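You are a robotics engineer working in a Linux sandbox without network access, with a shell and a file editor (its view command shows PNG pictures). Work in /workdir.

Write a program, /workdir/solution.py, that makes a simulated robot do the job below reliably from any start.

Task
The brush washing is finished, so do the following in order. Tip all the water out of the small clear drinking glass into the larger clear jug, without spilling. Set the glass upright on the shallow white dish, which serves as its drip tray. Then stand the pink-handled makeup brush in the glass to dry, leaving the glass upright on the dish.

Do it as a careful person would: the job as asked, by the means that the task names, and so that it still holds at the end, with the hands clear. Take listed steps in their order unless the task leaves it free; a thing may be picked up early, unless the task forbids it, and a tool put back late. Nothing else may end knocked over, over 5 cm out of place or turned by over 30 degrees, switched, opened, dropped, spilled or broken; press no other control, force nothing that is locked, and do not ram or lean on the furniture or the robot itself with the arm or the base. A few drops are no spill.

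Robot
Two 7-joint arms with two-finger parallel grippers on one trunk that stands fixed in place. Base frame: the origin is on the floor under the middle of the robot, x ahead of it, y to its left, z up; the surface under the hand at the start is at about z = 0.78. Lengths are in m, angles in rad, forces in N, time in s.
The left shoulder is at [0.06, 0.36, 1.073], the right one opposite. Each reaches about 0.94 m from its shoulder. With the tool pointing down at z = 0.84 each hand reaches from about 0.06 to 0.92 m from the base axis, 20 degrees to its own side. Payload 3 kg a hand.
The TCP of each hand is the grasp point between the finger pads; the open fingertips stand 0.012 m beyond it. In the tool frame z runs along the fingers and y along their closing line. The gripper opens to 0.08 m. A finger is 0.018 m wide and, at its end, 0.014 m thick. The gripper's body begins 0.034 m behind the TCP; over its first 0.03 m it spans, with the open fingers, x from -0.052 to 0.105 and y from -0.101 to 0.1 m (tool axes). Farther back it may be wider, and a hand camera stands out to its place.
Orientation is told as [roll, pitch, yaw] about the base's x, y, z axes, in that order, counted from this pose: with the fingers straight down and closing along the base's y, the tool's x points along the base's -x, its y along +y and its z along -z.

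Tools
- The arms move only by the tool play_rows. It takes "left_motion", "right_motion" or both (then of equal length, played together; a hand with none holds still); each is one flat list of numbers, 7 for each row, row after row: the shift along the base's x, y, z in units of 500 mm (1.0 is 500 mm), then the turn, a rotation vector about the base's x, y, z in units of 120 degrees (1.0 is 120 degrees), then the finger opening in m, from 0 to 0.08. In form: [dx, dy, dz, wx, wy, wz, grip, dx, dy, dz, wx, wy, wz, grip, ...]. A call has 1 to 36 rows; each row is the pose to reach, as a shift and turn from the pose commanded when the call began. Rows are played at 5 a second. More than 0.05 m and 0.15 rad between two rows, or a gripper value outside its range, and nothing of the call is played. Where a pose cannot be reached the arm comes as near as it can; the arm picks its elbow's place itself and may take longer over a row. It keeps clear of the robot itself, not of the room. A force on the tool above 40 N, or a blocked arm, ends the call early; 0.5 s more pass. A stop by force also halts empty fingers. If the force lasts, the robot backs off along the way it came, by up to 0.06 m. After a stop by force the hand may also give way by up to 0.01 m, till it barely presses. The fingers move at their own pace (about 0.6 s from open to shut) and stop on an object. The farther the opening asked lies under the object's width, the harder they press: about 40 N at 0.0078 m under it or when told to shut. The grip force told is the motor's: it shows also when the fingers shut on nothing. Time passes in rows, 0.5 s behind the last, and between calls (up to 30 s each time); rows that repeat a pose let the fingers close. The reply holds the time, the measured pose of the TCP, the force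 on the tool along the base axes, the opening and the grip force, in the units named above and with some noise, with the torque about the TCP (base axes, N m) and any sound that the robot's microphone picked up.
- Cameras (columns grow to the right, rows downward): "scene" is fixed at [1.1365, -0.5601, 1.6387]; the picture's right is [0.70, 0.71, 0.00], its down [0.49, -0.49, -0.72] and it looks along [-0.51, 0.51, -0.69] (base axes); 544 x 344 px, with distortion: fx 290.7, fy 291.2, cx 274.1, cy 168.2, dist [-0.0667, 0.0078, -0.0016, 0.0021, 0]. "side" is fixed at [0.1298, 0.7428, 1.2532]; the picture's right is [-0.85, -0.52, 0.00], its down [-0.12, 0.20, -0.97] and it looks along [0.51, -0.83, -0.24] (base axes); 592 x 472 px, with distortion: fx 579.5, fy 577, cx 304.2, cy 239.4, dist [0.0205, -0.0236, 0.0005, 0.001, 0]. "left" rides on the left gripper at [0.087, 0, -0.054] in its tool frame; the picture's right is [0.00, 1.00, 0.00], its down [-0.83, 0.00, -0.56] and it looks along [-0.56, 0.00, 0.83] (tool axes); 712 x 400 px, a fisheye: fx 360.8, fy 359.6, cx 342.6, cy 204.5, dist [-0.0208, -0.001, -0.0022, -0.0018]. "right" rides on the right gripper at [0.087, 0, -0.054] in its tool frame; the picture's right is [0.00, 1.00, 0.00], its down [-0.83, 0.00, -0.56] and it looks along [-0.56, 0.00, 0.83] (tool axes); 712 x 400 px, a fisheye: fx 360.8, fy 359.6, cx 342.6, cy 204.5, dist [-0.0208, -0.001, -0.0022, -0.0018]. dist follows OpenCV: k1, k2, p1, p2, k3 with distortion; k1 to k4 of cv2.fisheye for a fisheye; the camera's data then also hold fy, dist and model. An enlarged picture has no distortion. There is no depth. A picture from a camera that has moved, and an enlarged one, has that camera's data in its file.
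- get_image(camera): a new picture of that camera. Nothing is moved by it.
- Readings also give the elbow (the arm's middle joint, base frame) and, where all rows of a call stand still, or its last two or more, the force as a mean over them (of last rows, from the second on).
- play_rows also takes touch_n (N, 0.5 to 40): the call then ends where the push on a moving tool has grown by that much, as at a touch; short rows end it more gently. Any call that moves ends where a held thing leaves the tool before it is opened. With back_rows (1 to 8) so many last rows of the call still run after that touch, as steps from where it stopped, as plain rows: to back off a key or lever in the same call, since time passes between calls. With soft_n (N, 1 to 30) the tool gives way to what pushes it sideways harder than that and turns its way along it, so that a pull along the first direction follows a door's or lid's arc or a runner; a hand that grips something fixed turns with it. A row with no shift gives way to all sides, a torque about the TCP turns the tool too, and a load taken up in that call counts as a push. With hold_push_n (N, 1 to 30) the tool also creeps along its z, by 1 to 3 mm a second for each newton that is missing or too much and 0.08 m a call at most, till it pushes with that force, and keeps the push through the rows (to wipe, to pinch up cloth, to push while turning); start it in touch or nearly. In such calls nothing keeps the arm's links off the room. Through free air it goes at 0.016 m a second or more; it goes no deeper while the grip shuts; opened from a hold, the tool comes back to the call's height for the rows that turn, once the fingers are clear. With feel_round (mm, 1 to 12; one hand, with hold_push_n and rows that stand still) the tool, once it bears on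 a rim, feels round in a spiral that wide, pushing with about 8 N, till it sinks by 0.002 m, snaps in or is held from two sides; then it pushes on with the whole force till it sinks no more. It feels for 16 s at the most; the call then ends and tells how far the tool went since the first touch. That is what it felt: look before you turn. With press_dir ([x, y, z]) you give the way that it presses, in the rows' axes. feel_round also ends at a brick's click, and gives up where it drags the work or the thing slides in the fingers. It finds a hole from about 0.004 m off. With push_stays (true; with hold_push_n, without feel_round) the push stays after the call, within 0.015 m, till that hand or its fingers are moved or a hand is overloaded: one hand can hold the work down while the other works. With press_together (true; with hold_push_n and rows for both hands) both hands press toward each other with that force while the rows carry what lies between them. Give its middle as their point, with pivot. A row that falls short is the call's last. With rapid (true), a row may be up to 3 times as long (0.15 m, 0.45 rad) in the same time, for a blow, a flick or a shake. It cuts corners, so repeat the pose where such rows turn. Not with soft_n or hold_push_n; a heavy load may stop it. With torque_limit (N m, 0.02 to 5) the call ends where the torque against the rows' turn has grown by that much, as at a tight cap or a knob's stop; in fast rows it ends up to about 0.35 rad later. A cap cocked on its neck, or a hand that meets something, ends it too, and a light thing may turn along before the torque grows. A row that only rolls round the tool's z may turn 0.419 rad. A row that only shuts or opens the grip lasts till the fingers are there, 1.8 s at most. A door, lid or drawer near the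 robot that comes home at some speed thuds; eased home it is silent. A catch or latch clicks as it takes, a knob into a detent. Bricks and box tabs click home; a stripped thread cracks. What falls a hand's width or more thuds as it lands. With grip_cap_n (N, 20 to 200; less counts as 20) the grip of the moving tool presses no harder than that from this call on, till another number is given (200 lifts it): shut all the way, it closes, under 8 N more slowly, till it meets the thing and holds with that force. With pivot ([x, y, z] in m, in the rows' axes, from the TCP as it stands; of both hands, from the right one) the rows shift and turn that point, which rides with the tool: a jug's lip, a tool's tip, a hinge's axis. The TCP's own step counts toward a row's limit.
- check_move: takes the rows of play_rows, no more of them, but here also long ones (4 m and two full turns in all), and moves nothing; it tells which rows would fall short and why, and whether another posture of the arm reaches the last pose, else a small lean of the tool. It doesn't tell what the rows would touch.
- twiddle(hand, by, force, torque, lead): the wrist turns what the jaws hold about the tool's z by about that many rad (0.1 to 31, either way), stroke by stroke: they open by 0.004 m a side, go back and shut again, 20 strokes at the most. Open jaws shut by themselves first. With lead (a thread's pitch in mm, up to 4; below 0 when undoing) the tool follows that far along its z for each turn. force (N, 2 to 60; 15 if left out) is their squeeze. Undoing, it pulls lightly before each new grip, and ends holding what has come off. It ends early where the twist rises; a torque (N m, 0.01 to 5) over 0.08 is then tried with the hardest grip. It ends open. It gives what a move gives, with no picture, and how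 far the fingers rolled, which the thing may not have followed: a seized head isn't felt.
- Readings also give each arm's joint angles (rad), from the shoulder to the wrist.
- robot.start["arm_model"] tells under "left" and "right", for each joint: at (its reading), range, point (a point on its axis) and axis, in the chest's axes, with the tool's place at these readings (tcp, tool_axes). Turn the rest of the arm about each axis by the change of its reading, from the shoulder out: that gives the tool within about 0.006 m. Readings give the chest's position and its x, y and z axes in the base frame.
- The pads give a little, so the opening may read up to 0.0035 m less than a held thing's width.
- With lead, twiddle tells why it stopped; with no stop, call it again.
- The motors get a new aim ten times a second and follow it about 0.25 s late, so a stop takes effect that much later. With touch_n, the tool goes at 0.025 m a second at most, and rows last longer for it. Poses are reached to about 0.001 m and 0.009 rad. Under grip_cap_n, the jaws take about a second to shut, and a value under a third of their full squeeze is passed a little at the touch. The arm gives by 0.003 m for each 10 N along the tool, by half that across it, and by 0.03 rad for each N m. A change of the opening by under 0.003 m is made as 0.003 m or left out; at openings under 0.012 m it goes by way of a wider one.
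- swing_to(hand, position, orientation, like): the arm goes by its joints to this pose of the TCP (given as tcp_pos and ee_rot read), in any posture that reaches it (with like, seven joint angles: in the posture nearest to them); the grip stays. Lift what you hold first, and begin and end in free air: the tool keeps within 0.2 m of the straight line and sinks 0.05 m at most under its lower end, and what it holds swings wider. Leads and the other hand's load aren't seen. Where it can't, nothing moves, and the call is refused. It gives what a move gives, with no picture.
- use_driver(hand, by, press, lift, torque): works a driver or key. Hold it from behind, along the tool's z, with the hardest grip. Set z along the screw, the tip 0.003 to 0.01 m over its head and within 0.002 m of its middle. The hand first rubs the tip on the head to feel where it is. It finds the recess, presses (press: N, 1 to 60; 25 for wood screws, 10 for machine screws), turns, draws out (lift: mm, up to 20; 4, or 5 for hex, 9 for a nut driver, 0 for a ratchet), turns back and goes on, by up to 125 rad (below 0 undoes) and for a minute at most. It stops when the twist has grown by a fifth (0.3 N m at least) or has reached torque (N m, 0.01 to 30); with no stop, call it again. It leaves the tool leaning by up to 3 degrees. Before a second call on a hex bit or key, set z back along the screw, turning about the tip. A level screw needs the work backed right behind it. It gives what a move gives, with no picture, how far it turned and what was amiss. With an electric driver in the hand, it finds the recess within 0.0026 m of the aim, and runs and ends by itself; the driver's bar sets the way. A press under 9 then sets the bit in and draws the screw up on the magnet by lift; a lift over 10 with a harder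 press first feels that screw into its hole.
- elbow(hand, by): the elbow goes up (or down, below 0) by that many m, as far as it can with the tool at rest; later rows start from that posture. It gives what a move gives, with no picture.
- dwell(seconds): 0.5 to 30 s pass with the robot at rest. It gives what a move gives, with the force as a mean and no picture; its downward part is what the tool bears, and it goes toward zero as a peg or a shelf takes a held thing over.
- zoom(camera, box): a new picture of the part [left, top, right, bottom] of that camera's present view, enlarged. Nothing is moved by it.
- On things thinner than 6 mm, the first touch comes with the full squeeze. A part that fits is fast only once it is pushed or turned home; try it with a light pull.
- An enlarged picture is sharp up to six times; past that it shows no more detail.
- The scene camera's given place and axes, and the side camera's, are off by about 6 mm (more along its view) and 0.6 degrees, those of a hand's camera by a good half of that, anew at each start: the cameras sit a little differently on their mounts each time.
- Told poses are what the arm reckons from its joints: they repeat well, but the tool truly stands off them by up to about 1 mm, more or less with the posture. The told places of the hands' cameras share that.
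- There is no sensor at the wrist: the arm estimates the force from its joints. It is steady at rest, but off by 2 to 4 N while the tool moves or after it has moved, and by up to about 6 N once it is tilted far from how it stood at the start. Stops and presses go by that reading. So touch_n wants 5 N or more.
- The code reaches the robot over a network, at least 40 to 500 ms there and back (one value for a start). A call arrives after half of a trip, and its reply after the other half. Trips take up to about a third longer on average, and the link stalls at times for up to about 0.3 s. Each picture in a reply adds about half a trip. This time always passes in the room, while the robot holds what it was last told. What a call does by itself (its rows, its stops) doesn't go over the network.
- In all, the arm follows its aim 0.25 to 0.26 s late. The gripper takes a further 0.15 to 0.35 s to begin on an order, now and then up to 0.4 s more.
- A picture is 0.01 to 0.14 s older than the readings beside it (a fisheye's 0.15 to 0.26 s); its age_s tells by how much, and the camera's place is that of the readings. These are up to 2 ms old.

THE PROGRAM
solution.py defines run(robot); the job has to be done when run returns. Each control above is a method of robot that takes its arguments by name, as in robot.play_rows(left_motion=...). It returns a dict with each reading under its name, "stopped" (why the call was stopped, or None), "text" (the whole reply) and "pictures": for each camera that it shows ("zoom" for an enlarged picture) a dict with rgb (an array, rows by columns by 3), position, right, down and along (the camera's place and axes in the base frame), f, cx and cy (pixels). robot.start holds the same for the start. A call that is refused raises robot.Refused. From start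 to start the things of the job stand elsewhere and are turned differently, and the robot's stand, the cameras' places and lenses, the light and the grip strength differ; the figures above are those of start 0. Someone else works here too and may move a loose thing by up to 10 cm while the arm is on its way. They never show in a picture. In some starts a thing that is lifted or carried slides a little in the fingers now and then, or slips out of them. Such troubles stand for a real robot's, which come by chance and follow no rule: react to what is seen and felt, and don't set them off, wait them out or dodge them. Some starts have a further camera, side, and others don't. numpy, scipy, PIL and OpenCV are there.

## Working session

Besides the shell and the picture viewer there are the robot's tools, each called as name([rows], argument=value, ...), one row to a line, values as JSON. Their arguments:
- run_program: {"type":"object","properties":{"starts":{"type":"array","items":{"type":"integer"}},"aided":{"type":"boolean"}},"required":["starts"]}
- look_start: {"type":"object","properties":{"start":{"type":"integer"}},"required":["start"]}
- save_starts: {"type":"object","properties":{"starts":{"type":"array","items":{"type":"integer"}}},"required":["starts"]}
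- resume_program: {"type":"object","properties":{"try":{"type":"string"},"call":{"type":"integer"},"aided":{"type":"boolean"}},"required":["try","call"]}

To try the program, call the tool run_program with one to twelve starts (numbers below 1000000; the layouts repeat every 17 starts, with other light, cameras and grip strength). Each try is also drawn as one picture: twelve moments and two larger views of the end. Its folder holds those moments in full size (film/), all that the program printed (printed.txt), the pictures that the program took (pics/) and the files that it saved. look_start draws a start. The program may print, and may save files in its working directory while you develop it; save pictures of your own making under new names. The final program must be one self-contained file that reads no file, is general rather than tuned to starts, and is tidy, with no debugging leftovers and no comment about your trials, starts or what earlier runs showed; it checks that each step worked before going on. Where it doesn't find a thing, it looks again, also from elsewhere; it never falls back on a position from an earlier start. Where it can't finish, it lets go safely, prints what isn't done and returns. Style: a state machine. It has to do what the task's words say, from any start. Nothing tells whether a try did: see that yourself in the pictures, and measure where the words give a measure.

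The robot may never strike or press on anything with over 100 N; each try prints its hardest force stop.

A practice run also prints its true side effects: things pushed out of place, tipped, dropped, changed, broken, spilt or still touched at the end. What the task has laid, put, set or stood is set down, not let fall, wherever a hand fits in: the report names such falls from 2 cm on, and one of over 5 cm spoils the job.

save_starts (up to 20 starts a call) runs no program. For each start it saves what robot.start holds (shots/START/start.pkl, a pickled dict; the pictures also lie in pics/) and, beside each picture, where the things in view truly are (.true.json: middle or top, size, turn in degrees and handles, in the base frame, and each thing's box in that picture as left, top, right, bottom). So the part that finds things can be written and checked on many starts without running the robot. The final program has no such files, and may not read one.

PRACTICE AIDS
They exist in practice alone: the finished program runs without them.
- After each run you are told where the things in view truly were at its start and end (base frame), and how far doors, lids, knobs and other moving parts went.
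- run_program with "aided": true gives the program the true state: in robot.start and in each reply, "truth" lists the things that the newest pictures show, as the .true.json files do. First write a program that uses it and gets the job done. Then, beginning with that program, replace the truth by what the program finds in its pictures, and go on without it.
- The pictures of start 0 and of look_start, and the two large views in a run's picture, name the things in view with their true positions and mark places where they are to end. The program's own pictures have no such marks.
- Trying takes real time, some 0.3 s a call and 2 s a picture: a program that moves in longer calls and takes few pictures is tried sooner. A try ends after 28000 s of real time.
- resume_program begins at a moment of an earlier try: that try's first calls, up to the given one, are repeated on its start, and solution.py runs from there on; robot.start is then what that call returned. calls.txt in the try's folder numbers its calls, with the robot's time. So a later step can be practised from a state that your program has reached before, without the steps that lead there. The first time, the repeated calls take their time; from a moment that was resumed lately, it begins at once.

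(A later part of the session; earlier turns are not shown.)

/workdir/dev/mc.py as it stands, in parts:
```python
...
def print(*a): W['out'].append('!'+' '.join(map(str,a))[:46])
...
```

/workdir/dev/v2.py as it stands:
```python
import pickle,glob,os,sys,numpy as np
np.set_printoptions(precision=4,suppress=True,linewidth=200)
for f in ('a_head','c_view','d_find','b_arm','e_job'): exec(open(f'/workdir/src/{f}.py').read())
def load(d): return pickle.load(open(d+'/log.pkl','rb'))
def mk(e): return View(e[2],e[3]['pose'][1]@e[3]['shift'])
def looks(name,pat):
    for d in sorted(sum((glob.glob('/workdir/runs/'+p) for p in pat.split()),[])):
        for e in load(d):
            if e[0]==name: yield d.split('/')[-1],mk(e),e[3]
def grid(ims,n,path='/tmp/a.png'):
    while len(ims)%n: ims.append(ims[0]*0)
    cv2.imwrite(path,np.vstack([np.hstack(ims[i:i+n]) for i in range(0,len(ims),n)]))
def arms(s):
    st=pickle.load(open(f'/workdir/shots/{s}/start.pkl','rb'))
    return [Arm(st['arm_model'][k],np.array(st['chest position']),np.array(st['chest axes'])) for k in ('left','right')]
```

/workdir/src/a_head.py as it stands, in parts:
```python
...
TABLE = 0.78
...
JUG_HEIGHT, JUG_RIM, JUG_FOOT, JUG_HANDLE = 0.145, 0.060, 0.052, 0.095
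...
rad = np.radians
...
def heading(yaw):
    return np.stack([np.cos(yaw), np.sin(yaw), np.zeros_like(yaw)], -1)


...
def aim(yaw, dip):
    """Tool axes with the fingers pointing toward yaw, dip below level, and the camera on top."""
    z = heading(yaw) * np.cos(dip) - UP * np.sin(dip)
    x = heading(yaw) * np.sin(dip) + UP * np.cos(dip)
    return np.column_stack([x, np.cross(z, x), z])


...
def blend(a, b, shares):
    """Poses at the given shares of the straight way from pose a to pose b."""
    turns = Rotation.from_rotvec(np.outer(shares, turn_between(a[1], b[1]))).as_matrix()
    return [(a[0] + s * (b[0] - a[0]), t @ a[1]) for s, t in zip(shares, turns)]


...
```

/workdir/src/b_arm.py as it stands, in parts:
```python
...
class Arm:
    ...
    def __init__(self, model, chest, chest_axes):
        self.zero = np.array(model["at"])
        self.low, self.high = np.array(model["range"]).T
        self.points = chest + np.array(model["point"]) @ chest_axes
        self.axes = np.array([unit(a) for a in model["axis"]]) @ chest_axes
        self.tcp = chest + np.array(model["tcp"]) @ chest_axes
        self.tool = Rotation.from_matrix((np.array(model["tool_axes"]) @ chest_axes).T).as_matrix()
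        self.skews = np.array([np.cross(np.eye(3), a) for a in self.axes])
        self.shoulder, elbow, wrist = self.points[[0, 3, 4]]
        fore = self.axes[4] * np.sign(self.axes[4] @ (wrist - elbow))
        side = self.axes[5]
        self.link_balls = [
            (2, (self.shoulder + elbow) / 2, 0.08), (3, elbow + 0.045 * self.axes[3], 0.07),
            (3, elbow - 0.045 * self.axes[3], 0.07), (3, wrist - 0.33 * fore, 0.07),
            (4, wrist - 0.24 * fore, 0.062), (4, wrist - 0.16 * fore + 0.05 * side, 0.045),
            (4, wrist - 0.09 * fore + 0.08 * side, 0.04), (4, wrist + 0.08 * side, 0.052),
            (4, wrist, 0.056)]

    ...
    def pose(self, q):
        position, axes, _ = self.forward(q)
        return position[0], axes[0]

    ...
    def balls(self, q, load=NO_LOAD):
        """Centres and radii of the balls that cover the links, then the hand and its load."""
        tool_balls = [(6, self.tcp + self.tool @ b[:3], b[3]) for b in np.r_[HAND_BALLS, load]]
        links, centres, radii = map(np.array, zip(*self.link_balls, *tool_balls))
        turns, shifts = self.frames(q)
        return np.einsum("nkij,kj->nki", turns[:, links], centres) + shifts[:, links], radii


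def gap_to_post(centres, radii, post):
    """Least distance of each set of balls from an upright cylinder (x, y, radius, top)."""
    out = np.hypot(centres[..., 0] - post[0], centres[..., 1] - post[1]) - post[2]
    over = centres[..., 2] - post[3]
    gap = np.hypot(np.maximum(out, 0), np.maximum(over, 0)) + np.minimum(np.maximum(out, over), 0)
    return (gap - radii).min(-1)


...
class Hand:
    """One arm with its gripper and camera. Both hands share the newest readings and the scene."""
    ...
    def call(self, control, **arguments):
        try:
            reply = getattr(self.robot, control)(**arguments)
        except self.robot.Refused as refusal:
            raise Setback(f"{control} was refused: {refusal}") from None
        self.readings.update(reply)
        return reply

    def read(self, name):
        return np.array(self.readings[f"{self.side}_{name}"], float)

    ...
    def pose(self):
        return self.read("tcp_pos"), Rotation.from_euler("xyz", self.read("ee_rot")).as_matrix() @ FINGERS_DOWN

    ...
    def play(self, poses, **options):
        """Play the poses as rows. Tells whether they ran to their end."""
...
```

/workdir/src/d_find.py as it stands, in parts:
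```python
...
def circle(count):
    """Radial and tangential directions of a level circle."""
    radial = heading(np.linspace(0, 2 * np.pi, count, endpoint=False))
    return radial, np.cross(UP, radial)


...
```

View /workdir/runs/021_start8/film/06_97s.png

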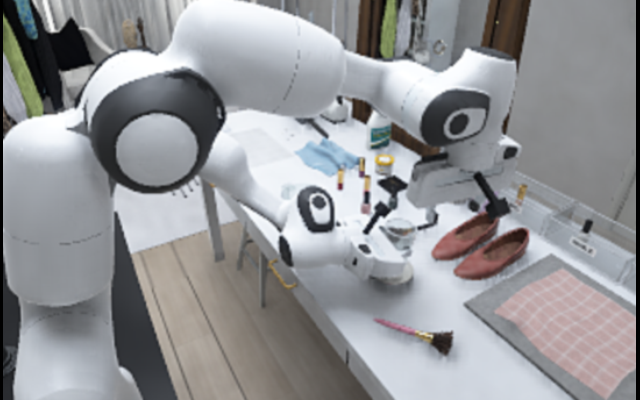

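```bash
cd /workdir; cat dev/mc.py; grep -l . runs/*start8/dbg.txt; ls -d runs/*; cat runs/021_start8/printed.txt
```

```text
"""Kinematics-only stand-in: exercises the planning of the job on jittered layouts."""
exec(open('/workdir/dev/v2.py').read().replace("exec(open(f'/workdir/src/{f}.py').read())","exec(''.join(l for l in open(f'/workdir/src/{f}.py') if '#DEV' not in l or 'report' in l))"))
import json,time
def layout(s):
    T={}; clutter=[]
    for f in glob.glob(f'/workdir/shots/{s}/pics/*.true.json'):
        t=json.load(open(f)); t=t if isinstance(t,list) else t['things']
        for x in t:
            n=x['name']; c=np.array(x.get('centre',[0,0,0]))
            if n=='rinse glass': T['glass']=at(c,TABLE)
            elif n=='water jug': T['jyaw']=rad(x['yaw']); T['jug']=at(c,TABLE)-.0135*heading(T['jyaw'])
            elif n=='trinket dish': T['dish']=at(c,TABLE)
            elif n=='makeup brush' and not (abs(x['yaw']-176)<1 and c[1]>-.15): T['byaw']=rad(x['yaw']); T['brush']=at(c,TABLE+BRUSH_LEVEL)-.0385*heading(T['byaw'])
            elif n in('lipstick','nail polish','makeup brush'): clutter.append(c[:2])
    f=f'/tmp/clut{s}.npy'
    if not os.path.exists(f):
        d=(glob.glob(f'/workdir/runs/007_start{s}')+glob.glob(f'/workdir/runs/012_start{s}')+glob.glob(f'/workdir/runs/013_start{s}'))[0]
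        c=_clutter([View(e[2],0) for e in load(d)[:2]],min(T[k][0] for k in THINGS))
        np.save(f,c[[min(apart(x,T['brush']+a*heading(T['byaw'])) for a in np.linspace(-.04,.11,6))>.04 and apart(x,T['dish'])>.075 and (x[0]>.4) for x in c]])
    T['clutter']=np.load(f); return T
_clutter=find_clutter
class Fake:
    class Refused(Exception): pass
    def __init__(s,n,T):
        s.start=pickle.load(open(f'/workdir/shots/{n}/start.pkl','rb')); s.T=T; s.A=dict(zip(('left','right'),arms(n)))
        s.q={k:np.array(s.start[k+'_joint angles']) for k in s.A}; s.g={k:.08 for k in s.A}; s.t=0; s.start.update(s.reply()); s.min=(1,'')
    def reply(s):
        r={'stopped':None,'time':s.t}
        for k,a in s.A.items():
            p,A=a.pose(s.q[k]); w=s.g[k] or (.072 if k==s.gh else .019)
            r.update({k+'_tcp_pos':p,k+'_ee_rot':Rotation.from_matrix(A@FINGERS_DOWN).as_euler('xyz'),k+'_joint angles':s.q[k],k+'_grip_width':w,k+'_grip_force':0 if s.g[k] else 30})
        return r
    gh='left'
    def play_rows(s,left_motion=None,right_motion=None,touch_n=None,**k):
        k='left' if left_motion else 'right'; rows=np.reshape(left_motion or right_motion,(-1,7)); a=s.A[k]; p,A=a.pose(s.q[k]); last=np.zeros(7)
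        for r in rows:
            d=r-last; last=r
            if np.linalg.norm(d[:3])*.5>.05 or np.linalg.norm(d[3:6])*rad(120)>.16: raise s.Refused('long row')
            s.q[k]=a.solve(s.q[k],(p+.5*r[:3])[None],(Rotation.from_rotvec(r[3:6]*rad(120)).as_matrix()@A)[None],3)[0][0]; s.g[k]=r[6]; s.t+=.2
        s.t+=.5; return s.reply()
    def swing_to(s,hand,like,**k): s.q[hand]=np.array(like); s.t+=2; return s.reply()
    def dwell(s,seconds): s.t+=seconds; return s.reply()
W={}
Hand.look=lambda h:None
Scene.strike=lambda *a:None
def _find(sc,v,name,around,reach):
    T=W['T']
    if name=='brush': return Sighting(2,T['brush'],unit(heading(T['byaw'])+BRUSH_SLOPE*UP))
    return Sighting(2,T['dish']+DISH_FLOOR*UP if name=='glass' and sc.glass_set else T[name])
Scene.find=_find
find_handle=lambda v,j:j+JUG_HANDLE*heading(W['T']['jyaw']) if W['T'].get('handle',1) else None
find_clutter=lambda *a:W['T']['clutter']
find_held_glass=find_held_brush=lambda v,t,h:h
water_tint=lambda *a:0
brush_stands=lambda *a:True
_choose=Planner.choose
def choose(s,options,from_here):
    t=time.time(); r=_choose(s,options,from_here); f=sys._getframe(1)
    while f.f_code.co_name in('plan','go_to'): f=f.f_back
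    if f.f_code.co_name not in('survey','watch'):
        rep=getattr(s,'report',[9,9,9,9]); W['out'].append(f"{f.f_code.co_name[:7]}:{r and r[0] is not None and np.degrees(r[0]).round().astype(int)} c{rep[0]:.1f} r{rep[1]*1e3:.0f} s{rep[2]:.2f} {time.time()-t:.1f}s"); W['room']=min(W['room'],rep[1] if r else 1)
    return r
Planner.choose=choose
_print=print
def print(*a): W['out'].append('!'+' '.join(map(str,a))[:46])
def trial(n,T):
    W.update(T=T,out=[],room=1); r=Fake(n,T); Job(r).run(); return W['out'][-1].startswith('!Done'),W['out'][:-1],r.t
def jitter(T,rng,amount):
    while True:
        U=dict(T,jyaw=rng.uniform(-np.pi,np.pi),byaw=rng.uniform(-np.pi,np.pi),handle=rng.random()<.8)
        for k in THINGS: U[k]=T[k]+np.r_[rng.uniform(-amount,amount,2),0]
        h=U['jug']+JUG_HANDLE*heading(U['jyaw']); bp=[U['brush']+s*heading(U['byaw']) for s in(-.048,0,.06,.125)]
        edge=np.sort(T['clutter'][:,0])[8]-.03
        if min(apart(U['glass'],U['jug']),apart(U['dish'],U['jug']))<.175 or min(apart(h,U['glass']),apart(h,U['dish']))<.1: continue
        if min(apart(p,U['dish']) for p in bp)<.085 or max(p[0] for p in bp)>edge+.01 or min(p[0] for p in bp)<edge-.28 or apart(U['dish'],U['brush']+.0385*heading(U['byaw']))<.14: continue
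        if min(apart(U[k],c) for c in T['clutter'] for k in('glass','jug','dish'))<.08 or min(U[k][0] for k in THINGS)<edge-.25: continue
        if edge>.7 and rng.random()<.25:
            dx=rng.uniform(.05,.25); U.update({k:U[k]-[dx,0,0] for k in THINGS},clutter=U['clutter']-[dx,0])
        return U
if __name__=='__main__':
    seed=int(sys.argv[1]); amount=float(sys.argv[2]); N=eval(sys.argv[3]); rng=np.random.default_rng(seed); bad=0
    for n in N:
        T=layout(n%17); T=jitter(T,rng,amount) if amount else T
        ok,out,t=trial(n%17,T); bad+=not ok
        if not amount or not ok or any(o[0]=='!' for o in out) or W['room']<.004:
            _print(n,ok,f't{t:.0f}',' | '.join(dict.fromkeys(o.rsplit(' ',1)[0] if amount else o for o in out)),flush=True)
            if amount: _print('     ',{k:np.round(T[k][:2],3).tolist() for k in THINGS},np.degrees([T['jyaw'],T['byaw']]).round(),T['handle'])
    _print('bad',bad,'of',len(N))
runs/007_start8/dbg.txt
runs/021_start8/dbg.txt
runs/002_start9
runs/004_start0
runs/005_start0
runs/006_start0
runs/007_start1
runs/007_start2
runs/007_start3
runs/007_start4
runs/007_start5
runs/007_start6
runs/007_start7
runs/007_start8
runs/007_start9
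runs/008_start5
runs/009_start5
runs/010_start5
runs/011_start5
runs/012_start10
runs/012_start11
runs/012_start12
runs/012_start13
runs/012_start14
runs/012_start15
runs/012_start16
runs/012_start18
runs/012_start19
runs/012_start20
runs/012_start23
runs/012_start24
runs/013_start0
runs/013_start1
runs/014_start14
runs/014_start2
runs/014_start3
runs/014_start4
runs/014_start6
runs/014_start7
runs/014_start9
runs/015_start6
runs/016_start6
runs/017_start1
runs/017_start13
runs/017_start14
runs/017_start4
runs/017_start5
runs/017_start6
runs/018_start1
runs/019_start1
runs/020_start1
runs/020_start13
runs/020_start14
runs/020_start2
runs/020_start5
runs/020_start9
runs/021_start10
runs/021_start11
runs/021_start16
runs/021_start4
runs/021_start7
runs/021_start8
POUR: the jug is not to be seen
SET_GLASS: stopped in row 8 (left hand): the arm was blocked; the commanded pose is now the measured one
TAKE_BRUSH: the held thing left the tool
The right hand has lost its load.
Done: the water is in the jug, the glass on the dish and the brush in the glass.
```

```bash
cd /workdir; export OMP_NUM_THREADS=1 OPENBLAS_NUM_THREADS=1; cat > /tmp/t.py <<'E'
exec(open('/workdir/dev/v2.py').read())
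L,R=arms(8)
print(L.low,L.high)
jug=(0.5963,0.0015,JUG_RIM,TABLE+JUG_HEIGHT)
q0=np.array([ 0.84,   0.63 ,  0.009 , 1.461, -1.239 , 0.572 ,-1.536]);q1=np.array([ 0.93,1.22,-0.281,0.909,-1.798,0.572,-0.864])
for s in np.linspace(0,1,6):
    q=q0+s*(q1-q0); c,r=L.balls(q)
    g=gap_to_post(c[0][:,None],r[:,None],jug)
    print(s,L.pose(q)[0],np.argmin(g),g.min().round(3),c[0][np.argmin(g)],g[:9].round(3))
c,r=L.balls(q1);print(c[0][:9])
d='/workdir/runs/021_start8'
for e in load(d):
    if e[0].startswith('set_glass'):
        print(e[0],e[3]['T']['water jug'])
ims=[e[2]['rgb'][...,::-1].copy() for e in load(d) if e[0] in('set_glass_R1','set_glass_R2','set_glass_R3','set_glass_L1')]
grid(ims,2)
E
python /tmp/t.py
```

```text
[-2.8623 -1.7279 -2.8623  0.1047 -2.8623 -0.576  -3.6477] [2.8623 1.7279 2.8623 3.0369 2.8623 3.1241 2.0769]
0.0 [ 0.6252 -0.2256  1.0396] 9 0.144 [ 0.5952 -0.137   1.071 ] [0.448 0.414 0.44  0.411 0.346 0.332 0.316 0.261 0.202]
0.2 [ 0.6579 -0.2256  1.0096] 9 0.117 [ 0.6219 -0.1378  1.0371] [0.431 0.379 0.402 0.373 0.309 0.298 0.285 0.232 0.166]
0.4 [ 0.6848 -0.2257  0.9794] 14 0.094 [ 0.6215 -0.1429  1.0135] [0.416 0.345 0.366 0.337 0.271 0.264 0.253 0.203 0.131]
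0.6000000000000001 [ 0.7054 -0.2272  0.9492] 14 0.075 [ 0.6393 -0.1442  0.9768] [0.402 0.313 0.333 0.302 0.236 0.23  0.221 0.175 0.099]
0.8 [ 0.7189 -0.231   0.9192] 20 0.066 [ 0.6082 -0.1504  0.9522] [0.391 0.284 0.304 0.269 0.202 0.197 0.19  0.15  0.071]
1.0 [ 0.7248 -0.2378  0.889 ] 8 0.049 [ 0.5469 -0.1376  0.9832] [0.381 0.258 0.28  0.24  0.172 0.167 0.162 0.13  0.049]
[[ 0.1658  0.2369  1.0902]
 [ 0.304   0.1432  1.119 ]
 [ 0.2398  0.0846  1.0956]
 [ 0.3237  0.0408  1.1483]
 [ 0.3845 -0.0079  1.1033]
 [ 0.4396 -0.0844  1.1005]
 [ 0.4876 -0.1422  1.0879]
 [ 0.5484 -0.1908  1.0428]
 [ 0.5469 -0.1376  0.9832]]
set_glass_R1 {'name': 'water jug', 'centre': [0.596, 0.015, 0.852], 'size': [0.173, 0.12, 0.145], 'yaw': 91.0, 'tilt': 0, 'foot_top_z': [0.78, 0.925], 'handles': [[0.595, 0.095, 0.86]]}
set_glass_L1 {'name': 'water jug', 'centre': [0.596, 0.015, 0.852], 'size': [0.173, 0.12, 0.145], 'yaw': 91.0, 'tilt': 0, 'foot_top_z': [0.78, 0.925], 'handles': [[0.595, 0.095, 0.86]]}
set_glass_R2 {'name': 'water jug', 'centre': [0.6, 0.017, 0.852], 'size': [0.173, 0.12, 0.145], 'yaw': 91.0, 'tilt': 0, 'foot_top_z': [0.78, 0.925], 'handles': [[0.598, 0.098, 0.86]]}
set_glass_L2 {'name': 'water jug', 'centre': [0.6, 0.017, 0.852], 'size': [0.173, 0.12, 0.145], 'yaw': 91.0, 'tilt': 0, 'foot_top_z': [0.78, 0.925], 'handles': [[0.598, 0.098, 0.86]]}
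set_glass_L3 {'name': 'water jug', 'centre': [0.608, 0.025, 0.852], 'size': [0.173, 0.12, 0.145], 'yaw': 94.0, 'tilt': 0, 'foot_top_z': [0.78, 0.925], 'handles': [[0.602, 0.105, 0.86]]}
set_glass_R3 {'name': 'water jug', 'centre': [0.608, 0.025, 0.852], 'size': [0.173, 0.12, 0.145], 'yaw': 94.0, 'tilt': 0, 'foot_top_z': [0.78, 0.925], 'handles': [[0.602, 0.105, 0.86]]}
set_glass_R4 {'name': 'water jug', 'centre': [0.608, 0.025, 0.852], 'size': [0.173, 0.12, 0.145], 'yaw': 94.0, 'tilt': 0, 'foot_top_z': [0.78, 0.925], 'handles': [[0.602, 0.105, 0.86]]}
```

View /tmp/a.png

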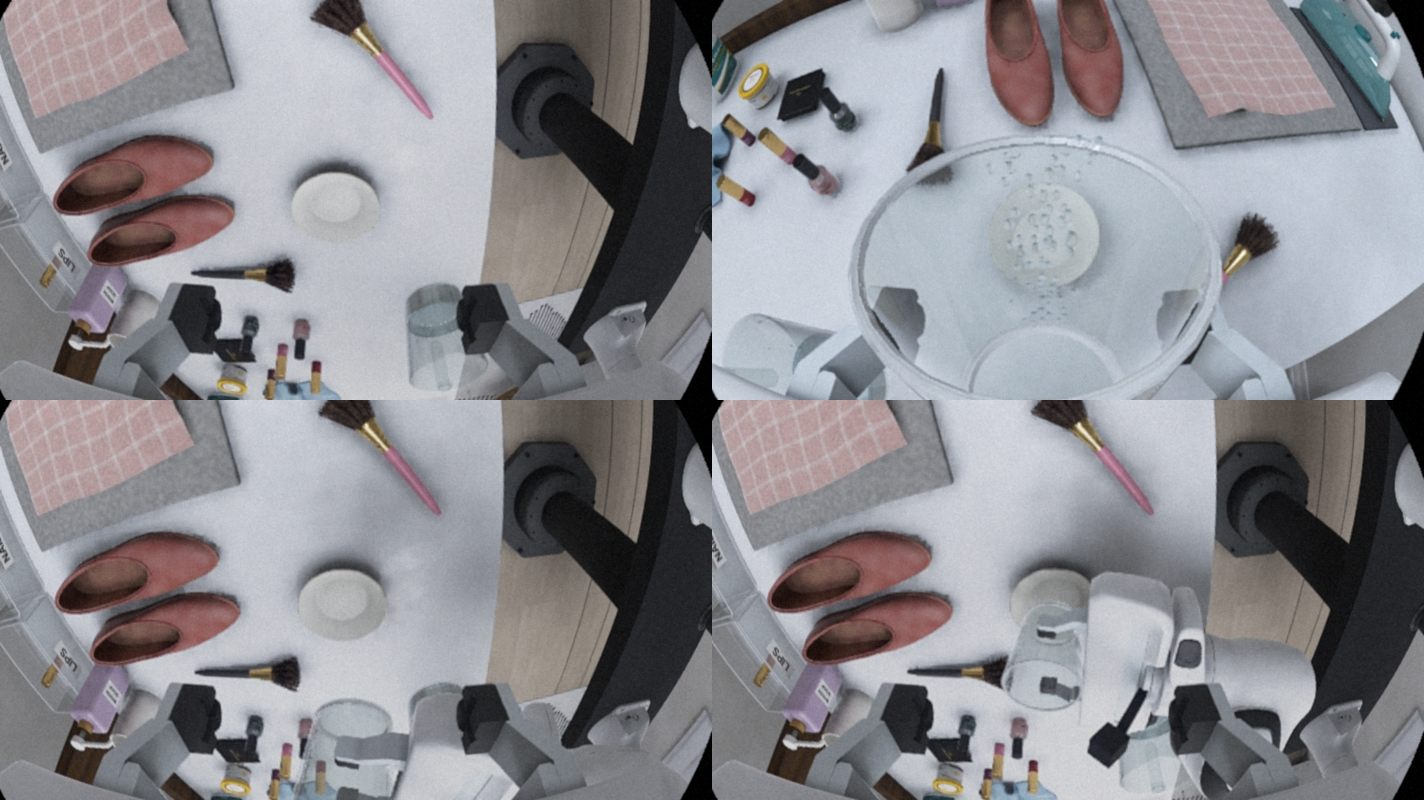

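```bash
cd /workdir; cat src/a_head.py src/c_view.py src/d_find.py src/b_arm.py src/e_job.py > solution.py; cat >> solution.py <<'E'

def run(robot):
    np.set_printoptions(precision=3, suppress=True, linewidth=200)
    rd = dict(robot.start)
    h = Hand.__new__(Hand); h.robot=robot; h.side='left'; h.readings=rd; h.opening=0
    goal = np.array([0.7256, -0.2375, 0.8893]), aim(rad(-10), rad(10.5))
    start = h.pose
    for k, p in enumerate(blend(start, goal, np.linspace(0, 1, 9)[1:])):
        h.play(blend(h.pose, p, [.5, 1]))
        r = h.call('get_image', camera='scene')
        j = [t for t in r.get('truth', []) if t['name'] == 'water jug']
        print(k, h.pose[0], h.read('joint angles'), rd['left_elbow'], h.read('ft_force'), j and j[0]['centre'], j and j[0]['tilt'], rd['stopped'])
    robot.zoom(camera='scene', box=[140, 60, 380, 230])
    robot.get_image(camera='right')
E
```

```text
(no output)
```

resume_program(try="021_start8", call=44, aided=true)

```text
start 8: the program ran to its end; ended at 95 s after 18 calls; force stops 0; side effects: rinse glass is still touched; picture: runs/022_start8/film.png
truly, at the start (base frame, m): rinse glass middle [0.647, 0.291, 0.828], turned 128.0 degrees; water jug middle [0.596, 0.015, 0.852], turned 91.0 degrees; trinket dish middle [0.721, -0.238, 0.792], turned 179.0 degrees; makeup brush middle [0.64, -0.407, 0.796], turned -59.0 degrees
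truly, at the end (base frame, m): rinse glass middle [0.717, -0.238, 0.899], turned 158.0 degrees; water jug middle [0.598, 0.016, 0.852], turned 91.0 degrees; trinket dish middle [0.721, -0.238, 0.792], turned 179.0 degrees; makeup brush middle [0.64, -0.407, 0.796], turned -59.0 degrees; makeup brush middle [0.89, -0.13, 0.796], turned 176.0 degrees; polish cap middle [0.83, 0.02, 0.821], turned 90.0 degrees; red flat shoe middle [0.98, -0.242, 0.813], turned -90.0 degrees; nail polish middle [0.83, 0.02, 0.805], turned 90.0 degrees; red flat shoe middle [0.98, -0.337, 0.813], turned -90.0 degrees; polish cap middle [0.92, 0.0, 0.821], turned 110.0 degrees; nail polish middle [0.92, 0.0, 0.805], turned 110.0 degrees; middle table drawer middle [0.719, -0.001, 0.671], slid to 0.0 (shut 0.0, open 0.33); lipstick cap middle [0.89, 0.1, 0.83], turned 90.0 degrees; lipstick middle [0.89, 0.1, 0.814], turned 90.0 degrees; soap pump middle [1.133, -0.155, 0.943], slid to -0.0 (shut 0.0, open 0.013); lipstick cap middle [0.84, 0.18, 0.83], turned 90.0 degrees
truly, parts that move: left table drawer slides from 0 (shut) to 330 (open) mm: 0 at the start, 0 to 0 on the way, 0 at the end; middle table drawer slides from 0 (shut) to 330 (open) mm: 0 at the start, 0 to 0 on the way, 0 at the end; powder compact lid turns from 0 (shut) to 115 (open) degrees: -0 at the start, -0 to -0 on the way, -0 at the end; soap pump slides from 0 (shut) to 13 (open) mm: -0 at the start, -0 to -0 on the way, -0 at the end
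0 [ 0.638 -0.228  1.021] [ 0.866  0.686 -0.038  1.422 -1.335  0.55  -1.436] [0.2341, 0.1608, 1.2652] [0.1 0.1 0.4] [0.596, 0.015, 0.852] 0 None
1 [ 0.651 -0.228  1.003] [ 0.883  0.742 -0.084  1.379 -1.422  0.529 -1.335] [0.2391, 0.1522, 1.25] [ 2.5 -1.3  1.1] [0.596, 0.015, 0.852] 0 None
2 [ 0.664 -0.23   0.983] [ 0.902  0.808 -0.127  1.323 -1.518  0.515 -1.234] [0.2451, 0.1428, 1.2322] [1.8 0.  1.4] [0.596, 0.015, 0.852] 0 None
3 [ 0.675 -0.232  0.964] [ 0.92   0.878 -0.166  1.264 -1.595  0.52  -1.127] [0.2501, 0.1341, 1.2123] [ 1.2 -0.3  1.2] [0.596, 0.015, 0.852] 0 None
4 [ 0.689 -0.233  0.945] [ 0.93   0.953 -0.197  1.19  -1.662  0.532 -1.051] [0.255, 0.126, 1.19] [ 1.7 -0.3  1.7] [0.596, 0.015, 0.852] 0 None
5 [ 0.701 -0.235  0.928] [ 0.932  1.028 -0.225  1.117 -1.723  0.532 -0.974] [0.2611, 0.12, 1.1679] [ 1.6 -1.   1.7] [0.596, 0.015, 0.852] 0 None
6 [ 0.713 -0.236  0.908] [ 0.932  1.114 -0.248  1.028 -1.766  0.557 -0.916] [0.2661, 0.1159, 1.141] [0.8 0.2 2.2] [0.597, 0.015, 0.852] 0 None
7 [ 0.714 -0.237  0.909] [ 0.93   1.126 -0.248  1.011 -1.768  0.559 -0.913] [0.2668, 0.1159, 1.137] [ 0.9 -0.7  2.1] [0.598, 0.016, 0.852] 0 None
```

```bash
cd /workdir; ls runs/022_start8/pics | tail; python - <<'E'
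import cv2,glob,numpy as np
f=sorted(glob.glob('runs/022_start8/pics/*.png'))
print(f[-3:])
a=[cv2.imread(x) for x in f[-2:]]
print([x.shape for x in a])
h=max(x.shape[0] for x in a)
cv2.imwrite('/tmp/a.png',np.hstack([cv2.resize(x,None,fx=600/x.shape[0],fy=600/x.shape[0])[:600] for x in a]))
E
```

```text
069_scene.json
069_scene.png
071_scene.json
071_scene.png
073_scene.json
073_scene.png
074_zoom.json
074_zoom.png
075_right.json
075_right.png
['runs/022_start8/pics/073_scene.png', 'runs/022_start8/pics/074_zoom.png', 'runs/022_start8/pics/075_right.png']
[(346, 544, 3), (400, 712, 3)]
```

View /tmp/a.png

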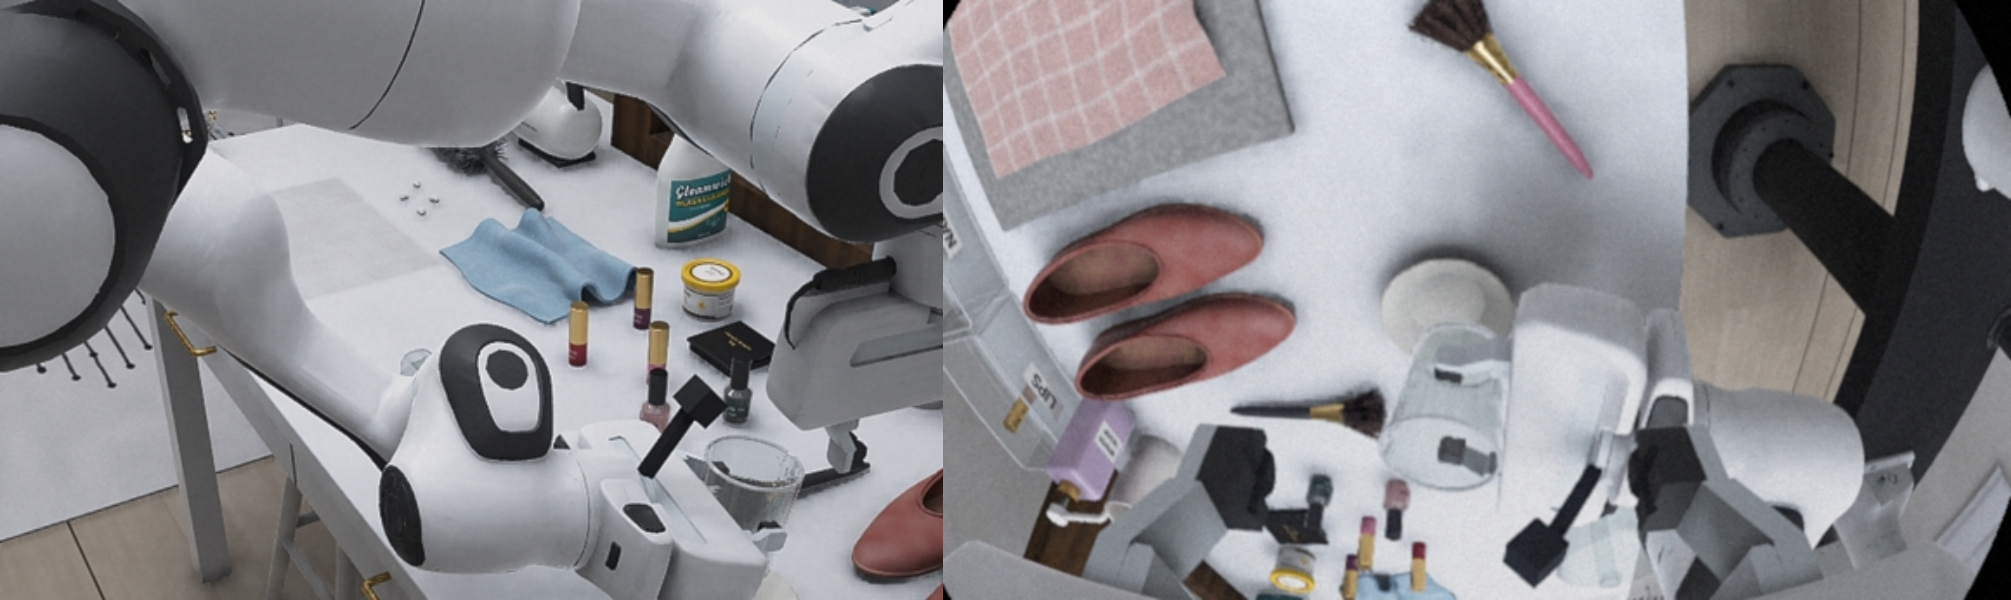

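```bash
cd /workdir; export OMP_NUM_THREADS=1 OPENBLAS_NUM_THREADS=1; cat > /tmp/t.py <<'E'
exec(open('/workdir/dev/v2.py').read())
import json
L,R=arms(8)
q=np.array([ 0.93 ,  1.126, -0.248 , 1.011 ,-1.768 , 0.559 ,-0.913])
c,r=L.balls(q); c=c[0]
print(L.pose(q)[0]); print(c[:9]); print(L.axes); print(L.points)
j=json.load(open('runs/022_start8/pics/074_zoom.json')); print(j)
im=cv2.imread('runs/022_start8/pics/074_zoom.png'); S=2.4; im=cv2.resize(im,None,fx=S,fy=S)
A=np.array([j['right'],j['down'],j['along']]).T
def pr(p):
    v=(p-j['position'])@A; return (np.array([j['cx'],j['cy']])+j['f']*v[:2]/v[2])*S, j['f']/v[2]*S
for k,(p,rr) in enumerate(zip(c,r)):
    u,s=pr(p); cv2.circle(im,tuple(int(x) for x in u),int(rr*s),(0,0,255) if k<9 else (0,180,0),1)
    if k<9: cv2.putText(im,str(k),tuple(int(x) for x in u),0,.6,(0,0,255),2)
for a in np.linspace(0,6.28,40):
    u,s=pr(np.array([.598,.002,.925])+.06*heading(a)); cv2.circle(im,tuple(int(x) for x in u),2,(255,0,0),-1)
cv2.imwrite('/tmp/a.png',im)
E
python /tmp/t.py
```

```text
[ 0.7145 -0.2363  0.9078]
[[ 0.1635  0.2379  1.105 ]
 [ 0.2993  0.1457  1.1469]
 [ 0.2351  0.0859  1.127 ]
 [ 0.3213  0.0441  1.1776]
 [ 0.3811 -0.0047  1.1314]
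 [ 0.4381 -0.0798  1.1289]
 [ 0.4869 -0.1369  1.1161]
 [ 0.5468 -0.1857  1.0699]
 [ 0.5407 -0.1351  1.0083]]
[[ 0.      0.     -1.    ]
 [ 0.0955  0.9954  0.    ]
 [-0.0808  0.0078 -0.9967]
 [ 0.1505  0.9886 -0.0045]
 [-0.9867  0.1505  0.0622]
 [ 0.151   0.9885  0.0028]
 [-0.0022 -0.0025  1.    ]]
[[0.0598 0.3599 1.0731]
 [0.0598 0.3599 1.0731]
 [0.0853 0.3574 1.3881]
 [0.1666 0.3451 1.3814]
 [0.5506 0.2868 1.4398]
 [0.5506 0.2868 1.4398]
 [0.6378 0.2739 1.333 ]]
{'position': [0.1785, -0.8084, 1.5066], 'right': [0.8607, -0.5091, 0.0], 'down': [-0.2707, -0.4576, -0.847], 'along': [0.4312, 0.729, -0.5317], 'f': 719.9, 'cx': 301.7, 'cy': 219.8, 'age_s': 0.083}
```

View /tmp/a.png

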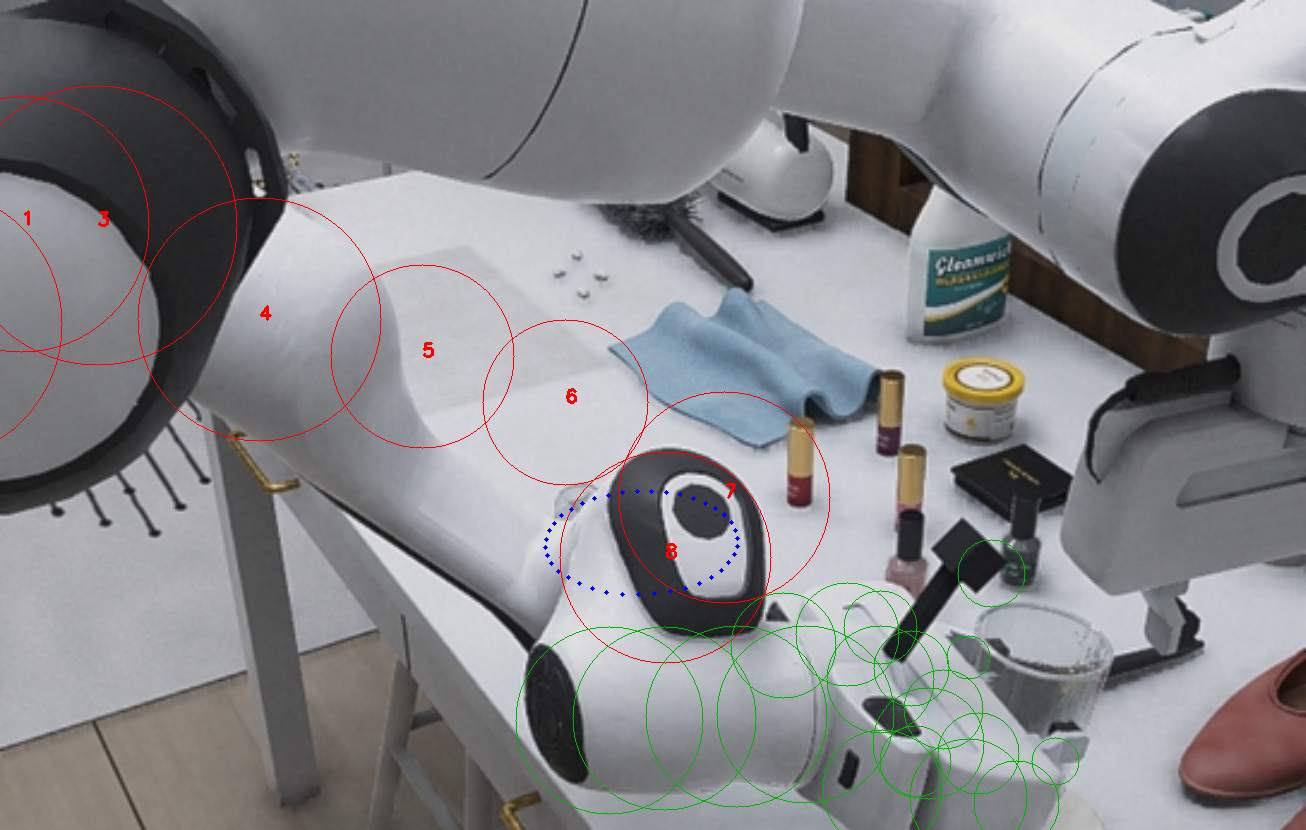

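```bash
cd /workdir; export OMP_NUM_THREADS=1 OPENBLAS_NUM_THREADS=1; sed -i 's/        side = self.axes\[5\]/        side = -self.axes[5]/' src/b_arm.py; cat > /tmp/t.py <<'E'
exec(open('/workdir/dev/v2.py').read())
import json
def draw(im,j,S,AQ,jug=None):
    A=np.array([j['right'],j['down'],j['along']]).T
    def pr(p):
        v=(p-j['position'])@A; x=v[:2]/v[2]; r2=x@x; d=j.get('dist',[0,0]); x=x*(1+d[0]*r2+d[1]*r2*r2)
        return (np.array([j['cx'],j['cy']])+j['f']*x)*S, j['f']/v[2]*S
    for a,q in AQ:
        c,r=a.balls(np.array(q)); c=c[0]
        for k,(p,rr) in enumerate(zip(c,r)):
            u,s=pr(p)
            if 0<s<4000 and abs(u).max()<5000:
                cv2.circle(im,tuple(int(x) for x in u),int(rr*s),(0,0,255) if k<len(a.link_balls) else (0,180,0),1)
                if k<len(a.link_balls): cv2.putText(im,str(k),tuple(int(x) for x in u),0,.5,(0,0,255),1)
    return im
L,R=arms(8)
q=np.array([ 0.93 ,  1.126, -0.248 , 1.011 ,-1.768 , 0.559 ,-0.913]); qr=[-0.087,0.232,-0.005,1.719,0.042,1.19,-1.504]
c,r=L.balls(q); print(gap_to_post(c[0][:,None],r[:,None],(.598,.002,.06,.925))[:9])
ims=[]
j=json.load(open('runs/022_start8/pics/074_zoom.json')); im=cv2.imread('runs/022_start8/pics/074_zoom.png'); S=1.6
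ims.append(draw(cv2.resize(im,None,fx=S,fy=S),j,S,[(L,q),(R,qr)]))
j=json.load(open('runs/022_start8/pics/073_scene.json')); im=cv2.imread('runs/022_start8/pics/073_scene.png'); S=1.6
ims.append(draw(cv2.resize(im,None,fx=S,fy=S),j,S,[(L,q),(R,qr)]))
for s in (0,3):
    st=pickle.load(open(f'/workdir/shots/{s}/start.pkl','rb')); L,R=arms(s); p=st['pictures']['scene']
    im=p['rgb'][...,::-1].copy(); S=870/im.shape[1]
    ims.append(draw(cv2.resize(im,None,fx=S,fy=S),p,S,[(L,st['left_joint angles']),(R,st['right_joint angles'])]))
ims=[cv2.copyMakeBorder(i,0,700,0,100,0)[:560,:870] for i in ims]
grid(ims,2)
E
python /tmp/t.py
```

```text
[ 0.3902  0.2806  0.3021  0.2649  0.1974  0.122   0.0567 -0.0001  0.0656]
```

View /tmp/a.png

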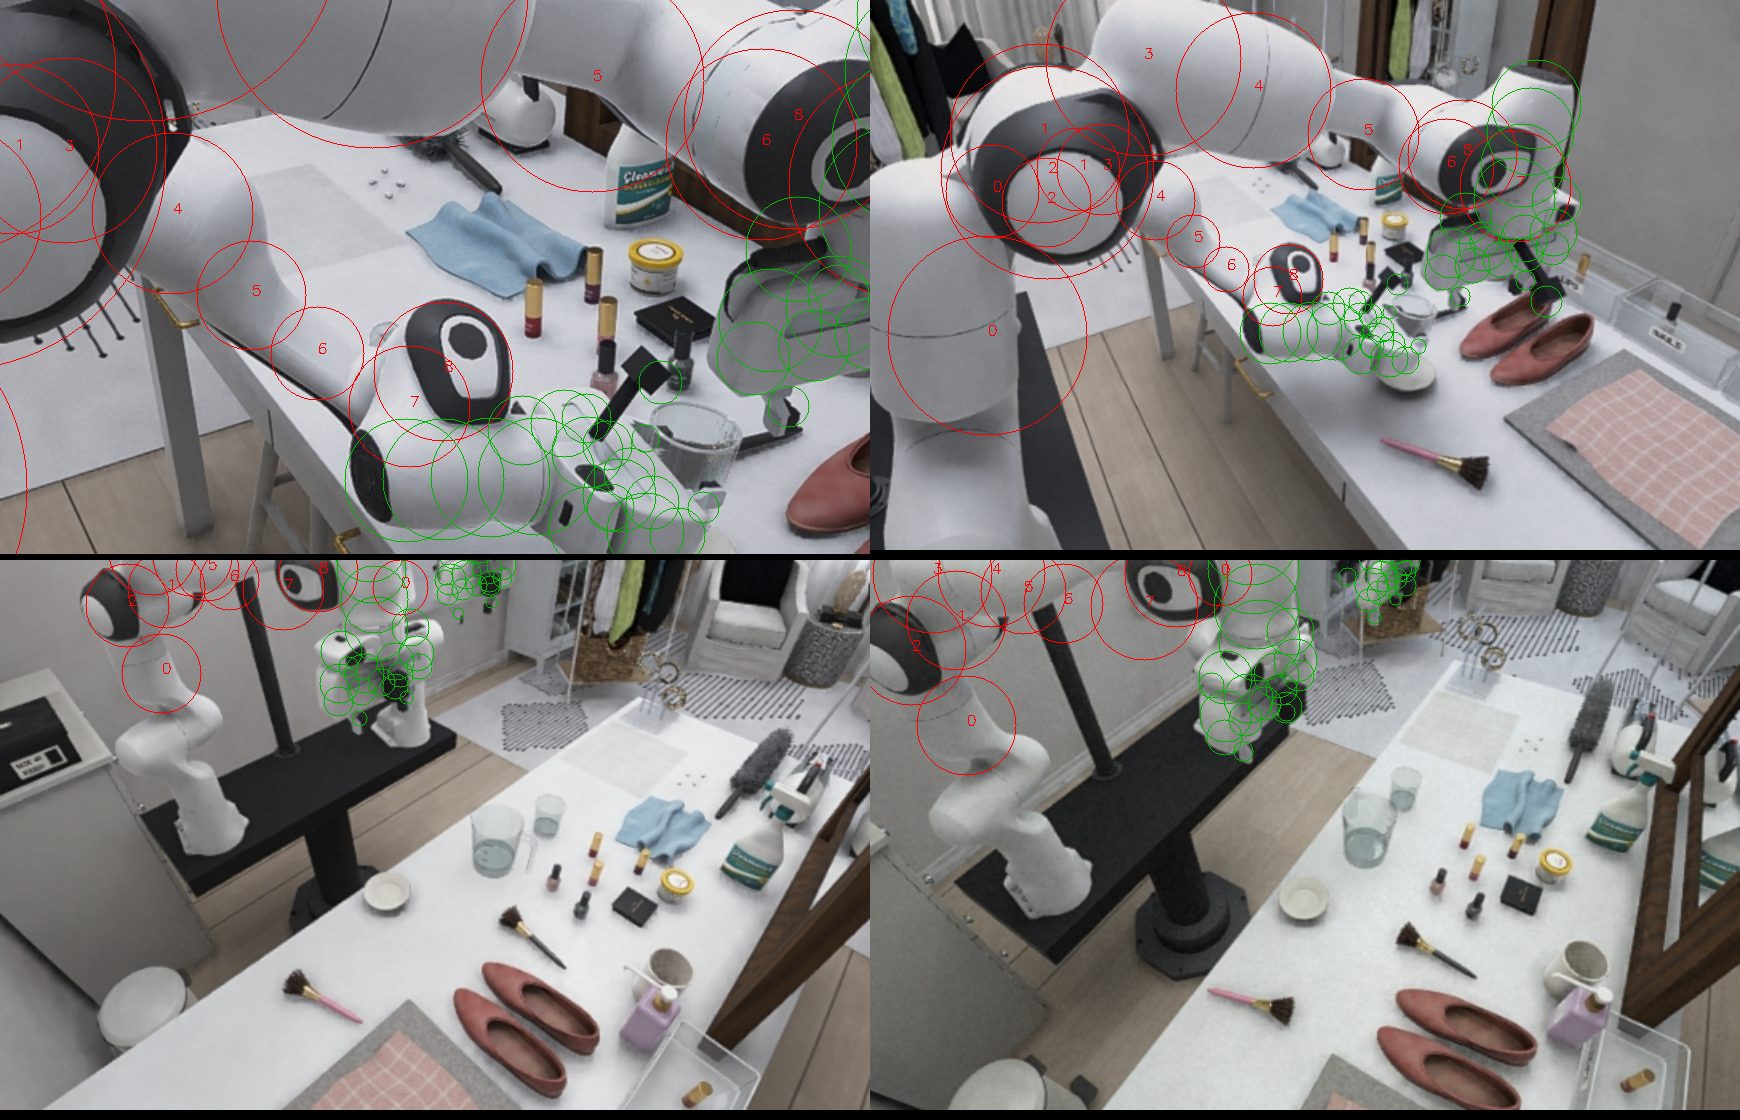

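```bash
cd /workdir; export OMP_NUM_THREADS=1 OPENBLAS_NUM_THREADS=1; python - <<'E'
import re
s=open('src/b_arm.py').read()
s=s.replace("        side = -self.axes[5]\n","        side = -self.axes[5] * np.sign(self.shoulder[1])  # the forearms curve round the inside of the wrists\n")
open('src/b_arm.py','w').write(s)
E
cat > /tmp/t2.py <<'E'
src=open('/tmp/t.py').read().split("L,R=arms(8)")[0]; exec(src)
for s in range(17):
    L,R=arms(s); print(s,L.axes[5].round(2),R.axes[5].round(2),L.zero[4].round(2),R.zero[4].round(2), 'side' in pickle.load(open(f'/workdir/shots/{s}/start.pkl','rb'))['pictures'])
ims=[]
for s in range(34):
    st=pickle.load(open(f'/workdir/shots/{s}/start.pkl','rb')); L,R=arms(s)
    for cam in ('scene','side'):
        p=st['pictures'].get(cam)
        if p is None: continue
        A=np.array([p['right'],p['down'],p['along']]).T; n=0
        for a in (L,R):
            v=(a.balls(a.zero)[0][0][[5,8]]-p['position'])@A; u=p['f']*v[:,:2]/v[:,2:]
            n+=(np.abs(u)<[p['cx']-20,p['cy']-20]).all() and (v[:,2]>0).all()
        if n and len(ims)<6 and (n==2 or s>8):
            im=p['rgb'][...,::-1].copy(); S=660/im.shape[1]
            ims.append(draw(cv2.resize(im,None,fx=S,fy=S),p,S,[(L,st['left_joint angles']),(R,st['right_joint angles'])]))
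ims=[cv2.copyMakeBorder(i,0,700,0,100,0)[:480,:660] for i in ims]
grid(ims,3)
E
python /tmp/t2.py
```

```text
0 [0.34 0.94 0.  ] [-0.37  0.93 -0.  ] 0.05 -0.0 True
1 [ 0.03  1.   -0.  ] [-0.5   0.87  0.  ] -0.02 -0.0 True
2 [-0.09  1.    0.  ] [-0.45  0.89  0.  ] -0.02 0.01 True
3 [ 0.15  0.99 -0.  ] [-0.34  0.94 -0.  ] 0.02 -0.0 True
4 [-0.  1.  0.] [-0.57  0.82  0.  ] -0.0 0.01 True
5 [0.05 1.   0.  ] [-0.35  0.94  0.  ] 0.02 -0.01 True
6 [0.12 0.99 0.  ] [-0.22  0.98  0.  ] 0.0 -0.01 True
7 [ 0.21  0.98 -0.  ] [-0.3   0.95  0.  ] -0.0 0.05 True
8 [0.15 0.99 0.  ] [-0.27  0.96 -0.  ] -0.01 0.0 True
9 [-0.06  1.    0.  ] [-0.58  0.81  0.  ] -0.06 0.01 True
10 [ 0.01  1.   -0.  ] [-0.51  0.86  0.  ] -0.01 0.0 True
11 [0.05 1.   0.  ] [-0.14  0.99 -0.  ] 0.02 -0.0 True
12 [0.07 1.   0.  ] [-0.4   0.92  0.  ] 0.02 -0.01 True
13 [ 0.04  1.   -0.  ] [-0.26  0.97  0.  ] -0.01 0.01 True
14 [0.09 1.   0.  ] [-0.36  0.93  0.  ] 0.01 0.02 True
15 [0.05 1.   0.  ] [-0.43  0.91  0.  ] 0.02 -0.0 True
16 [-0.06  1.   -0.  ] [-0.36  0.93 -0.  ] -0.01 0.01 True
```

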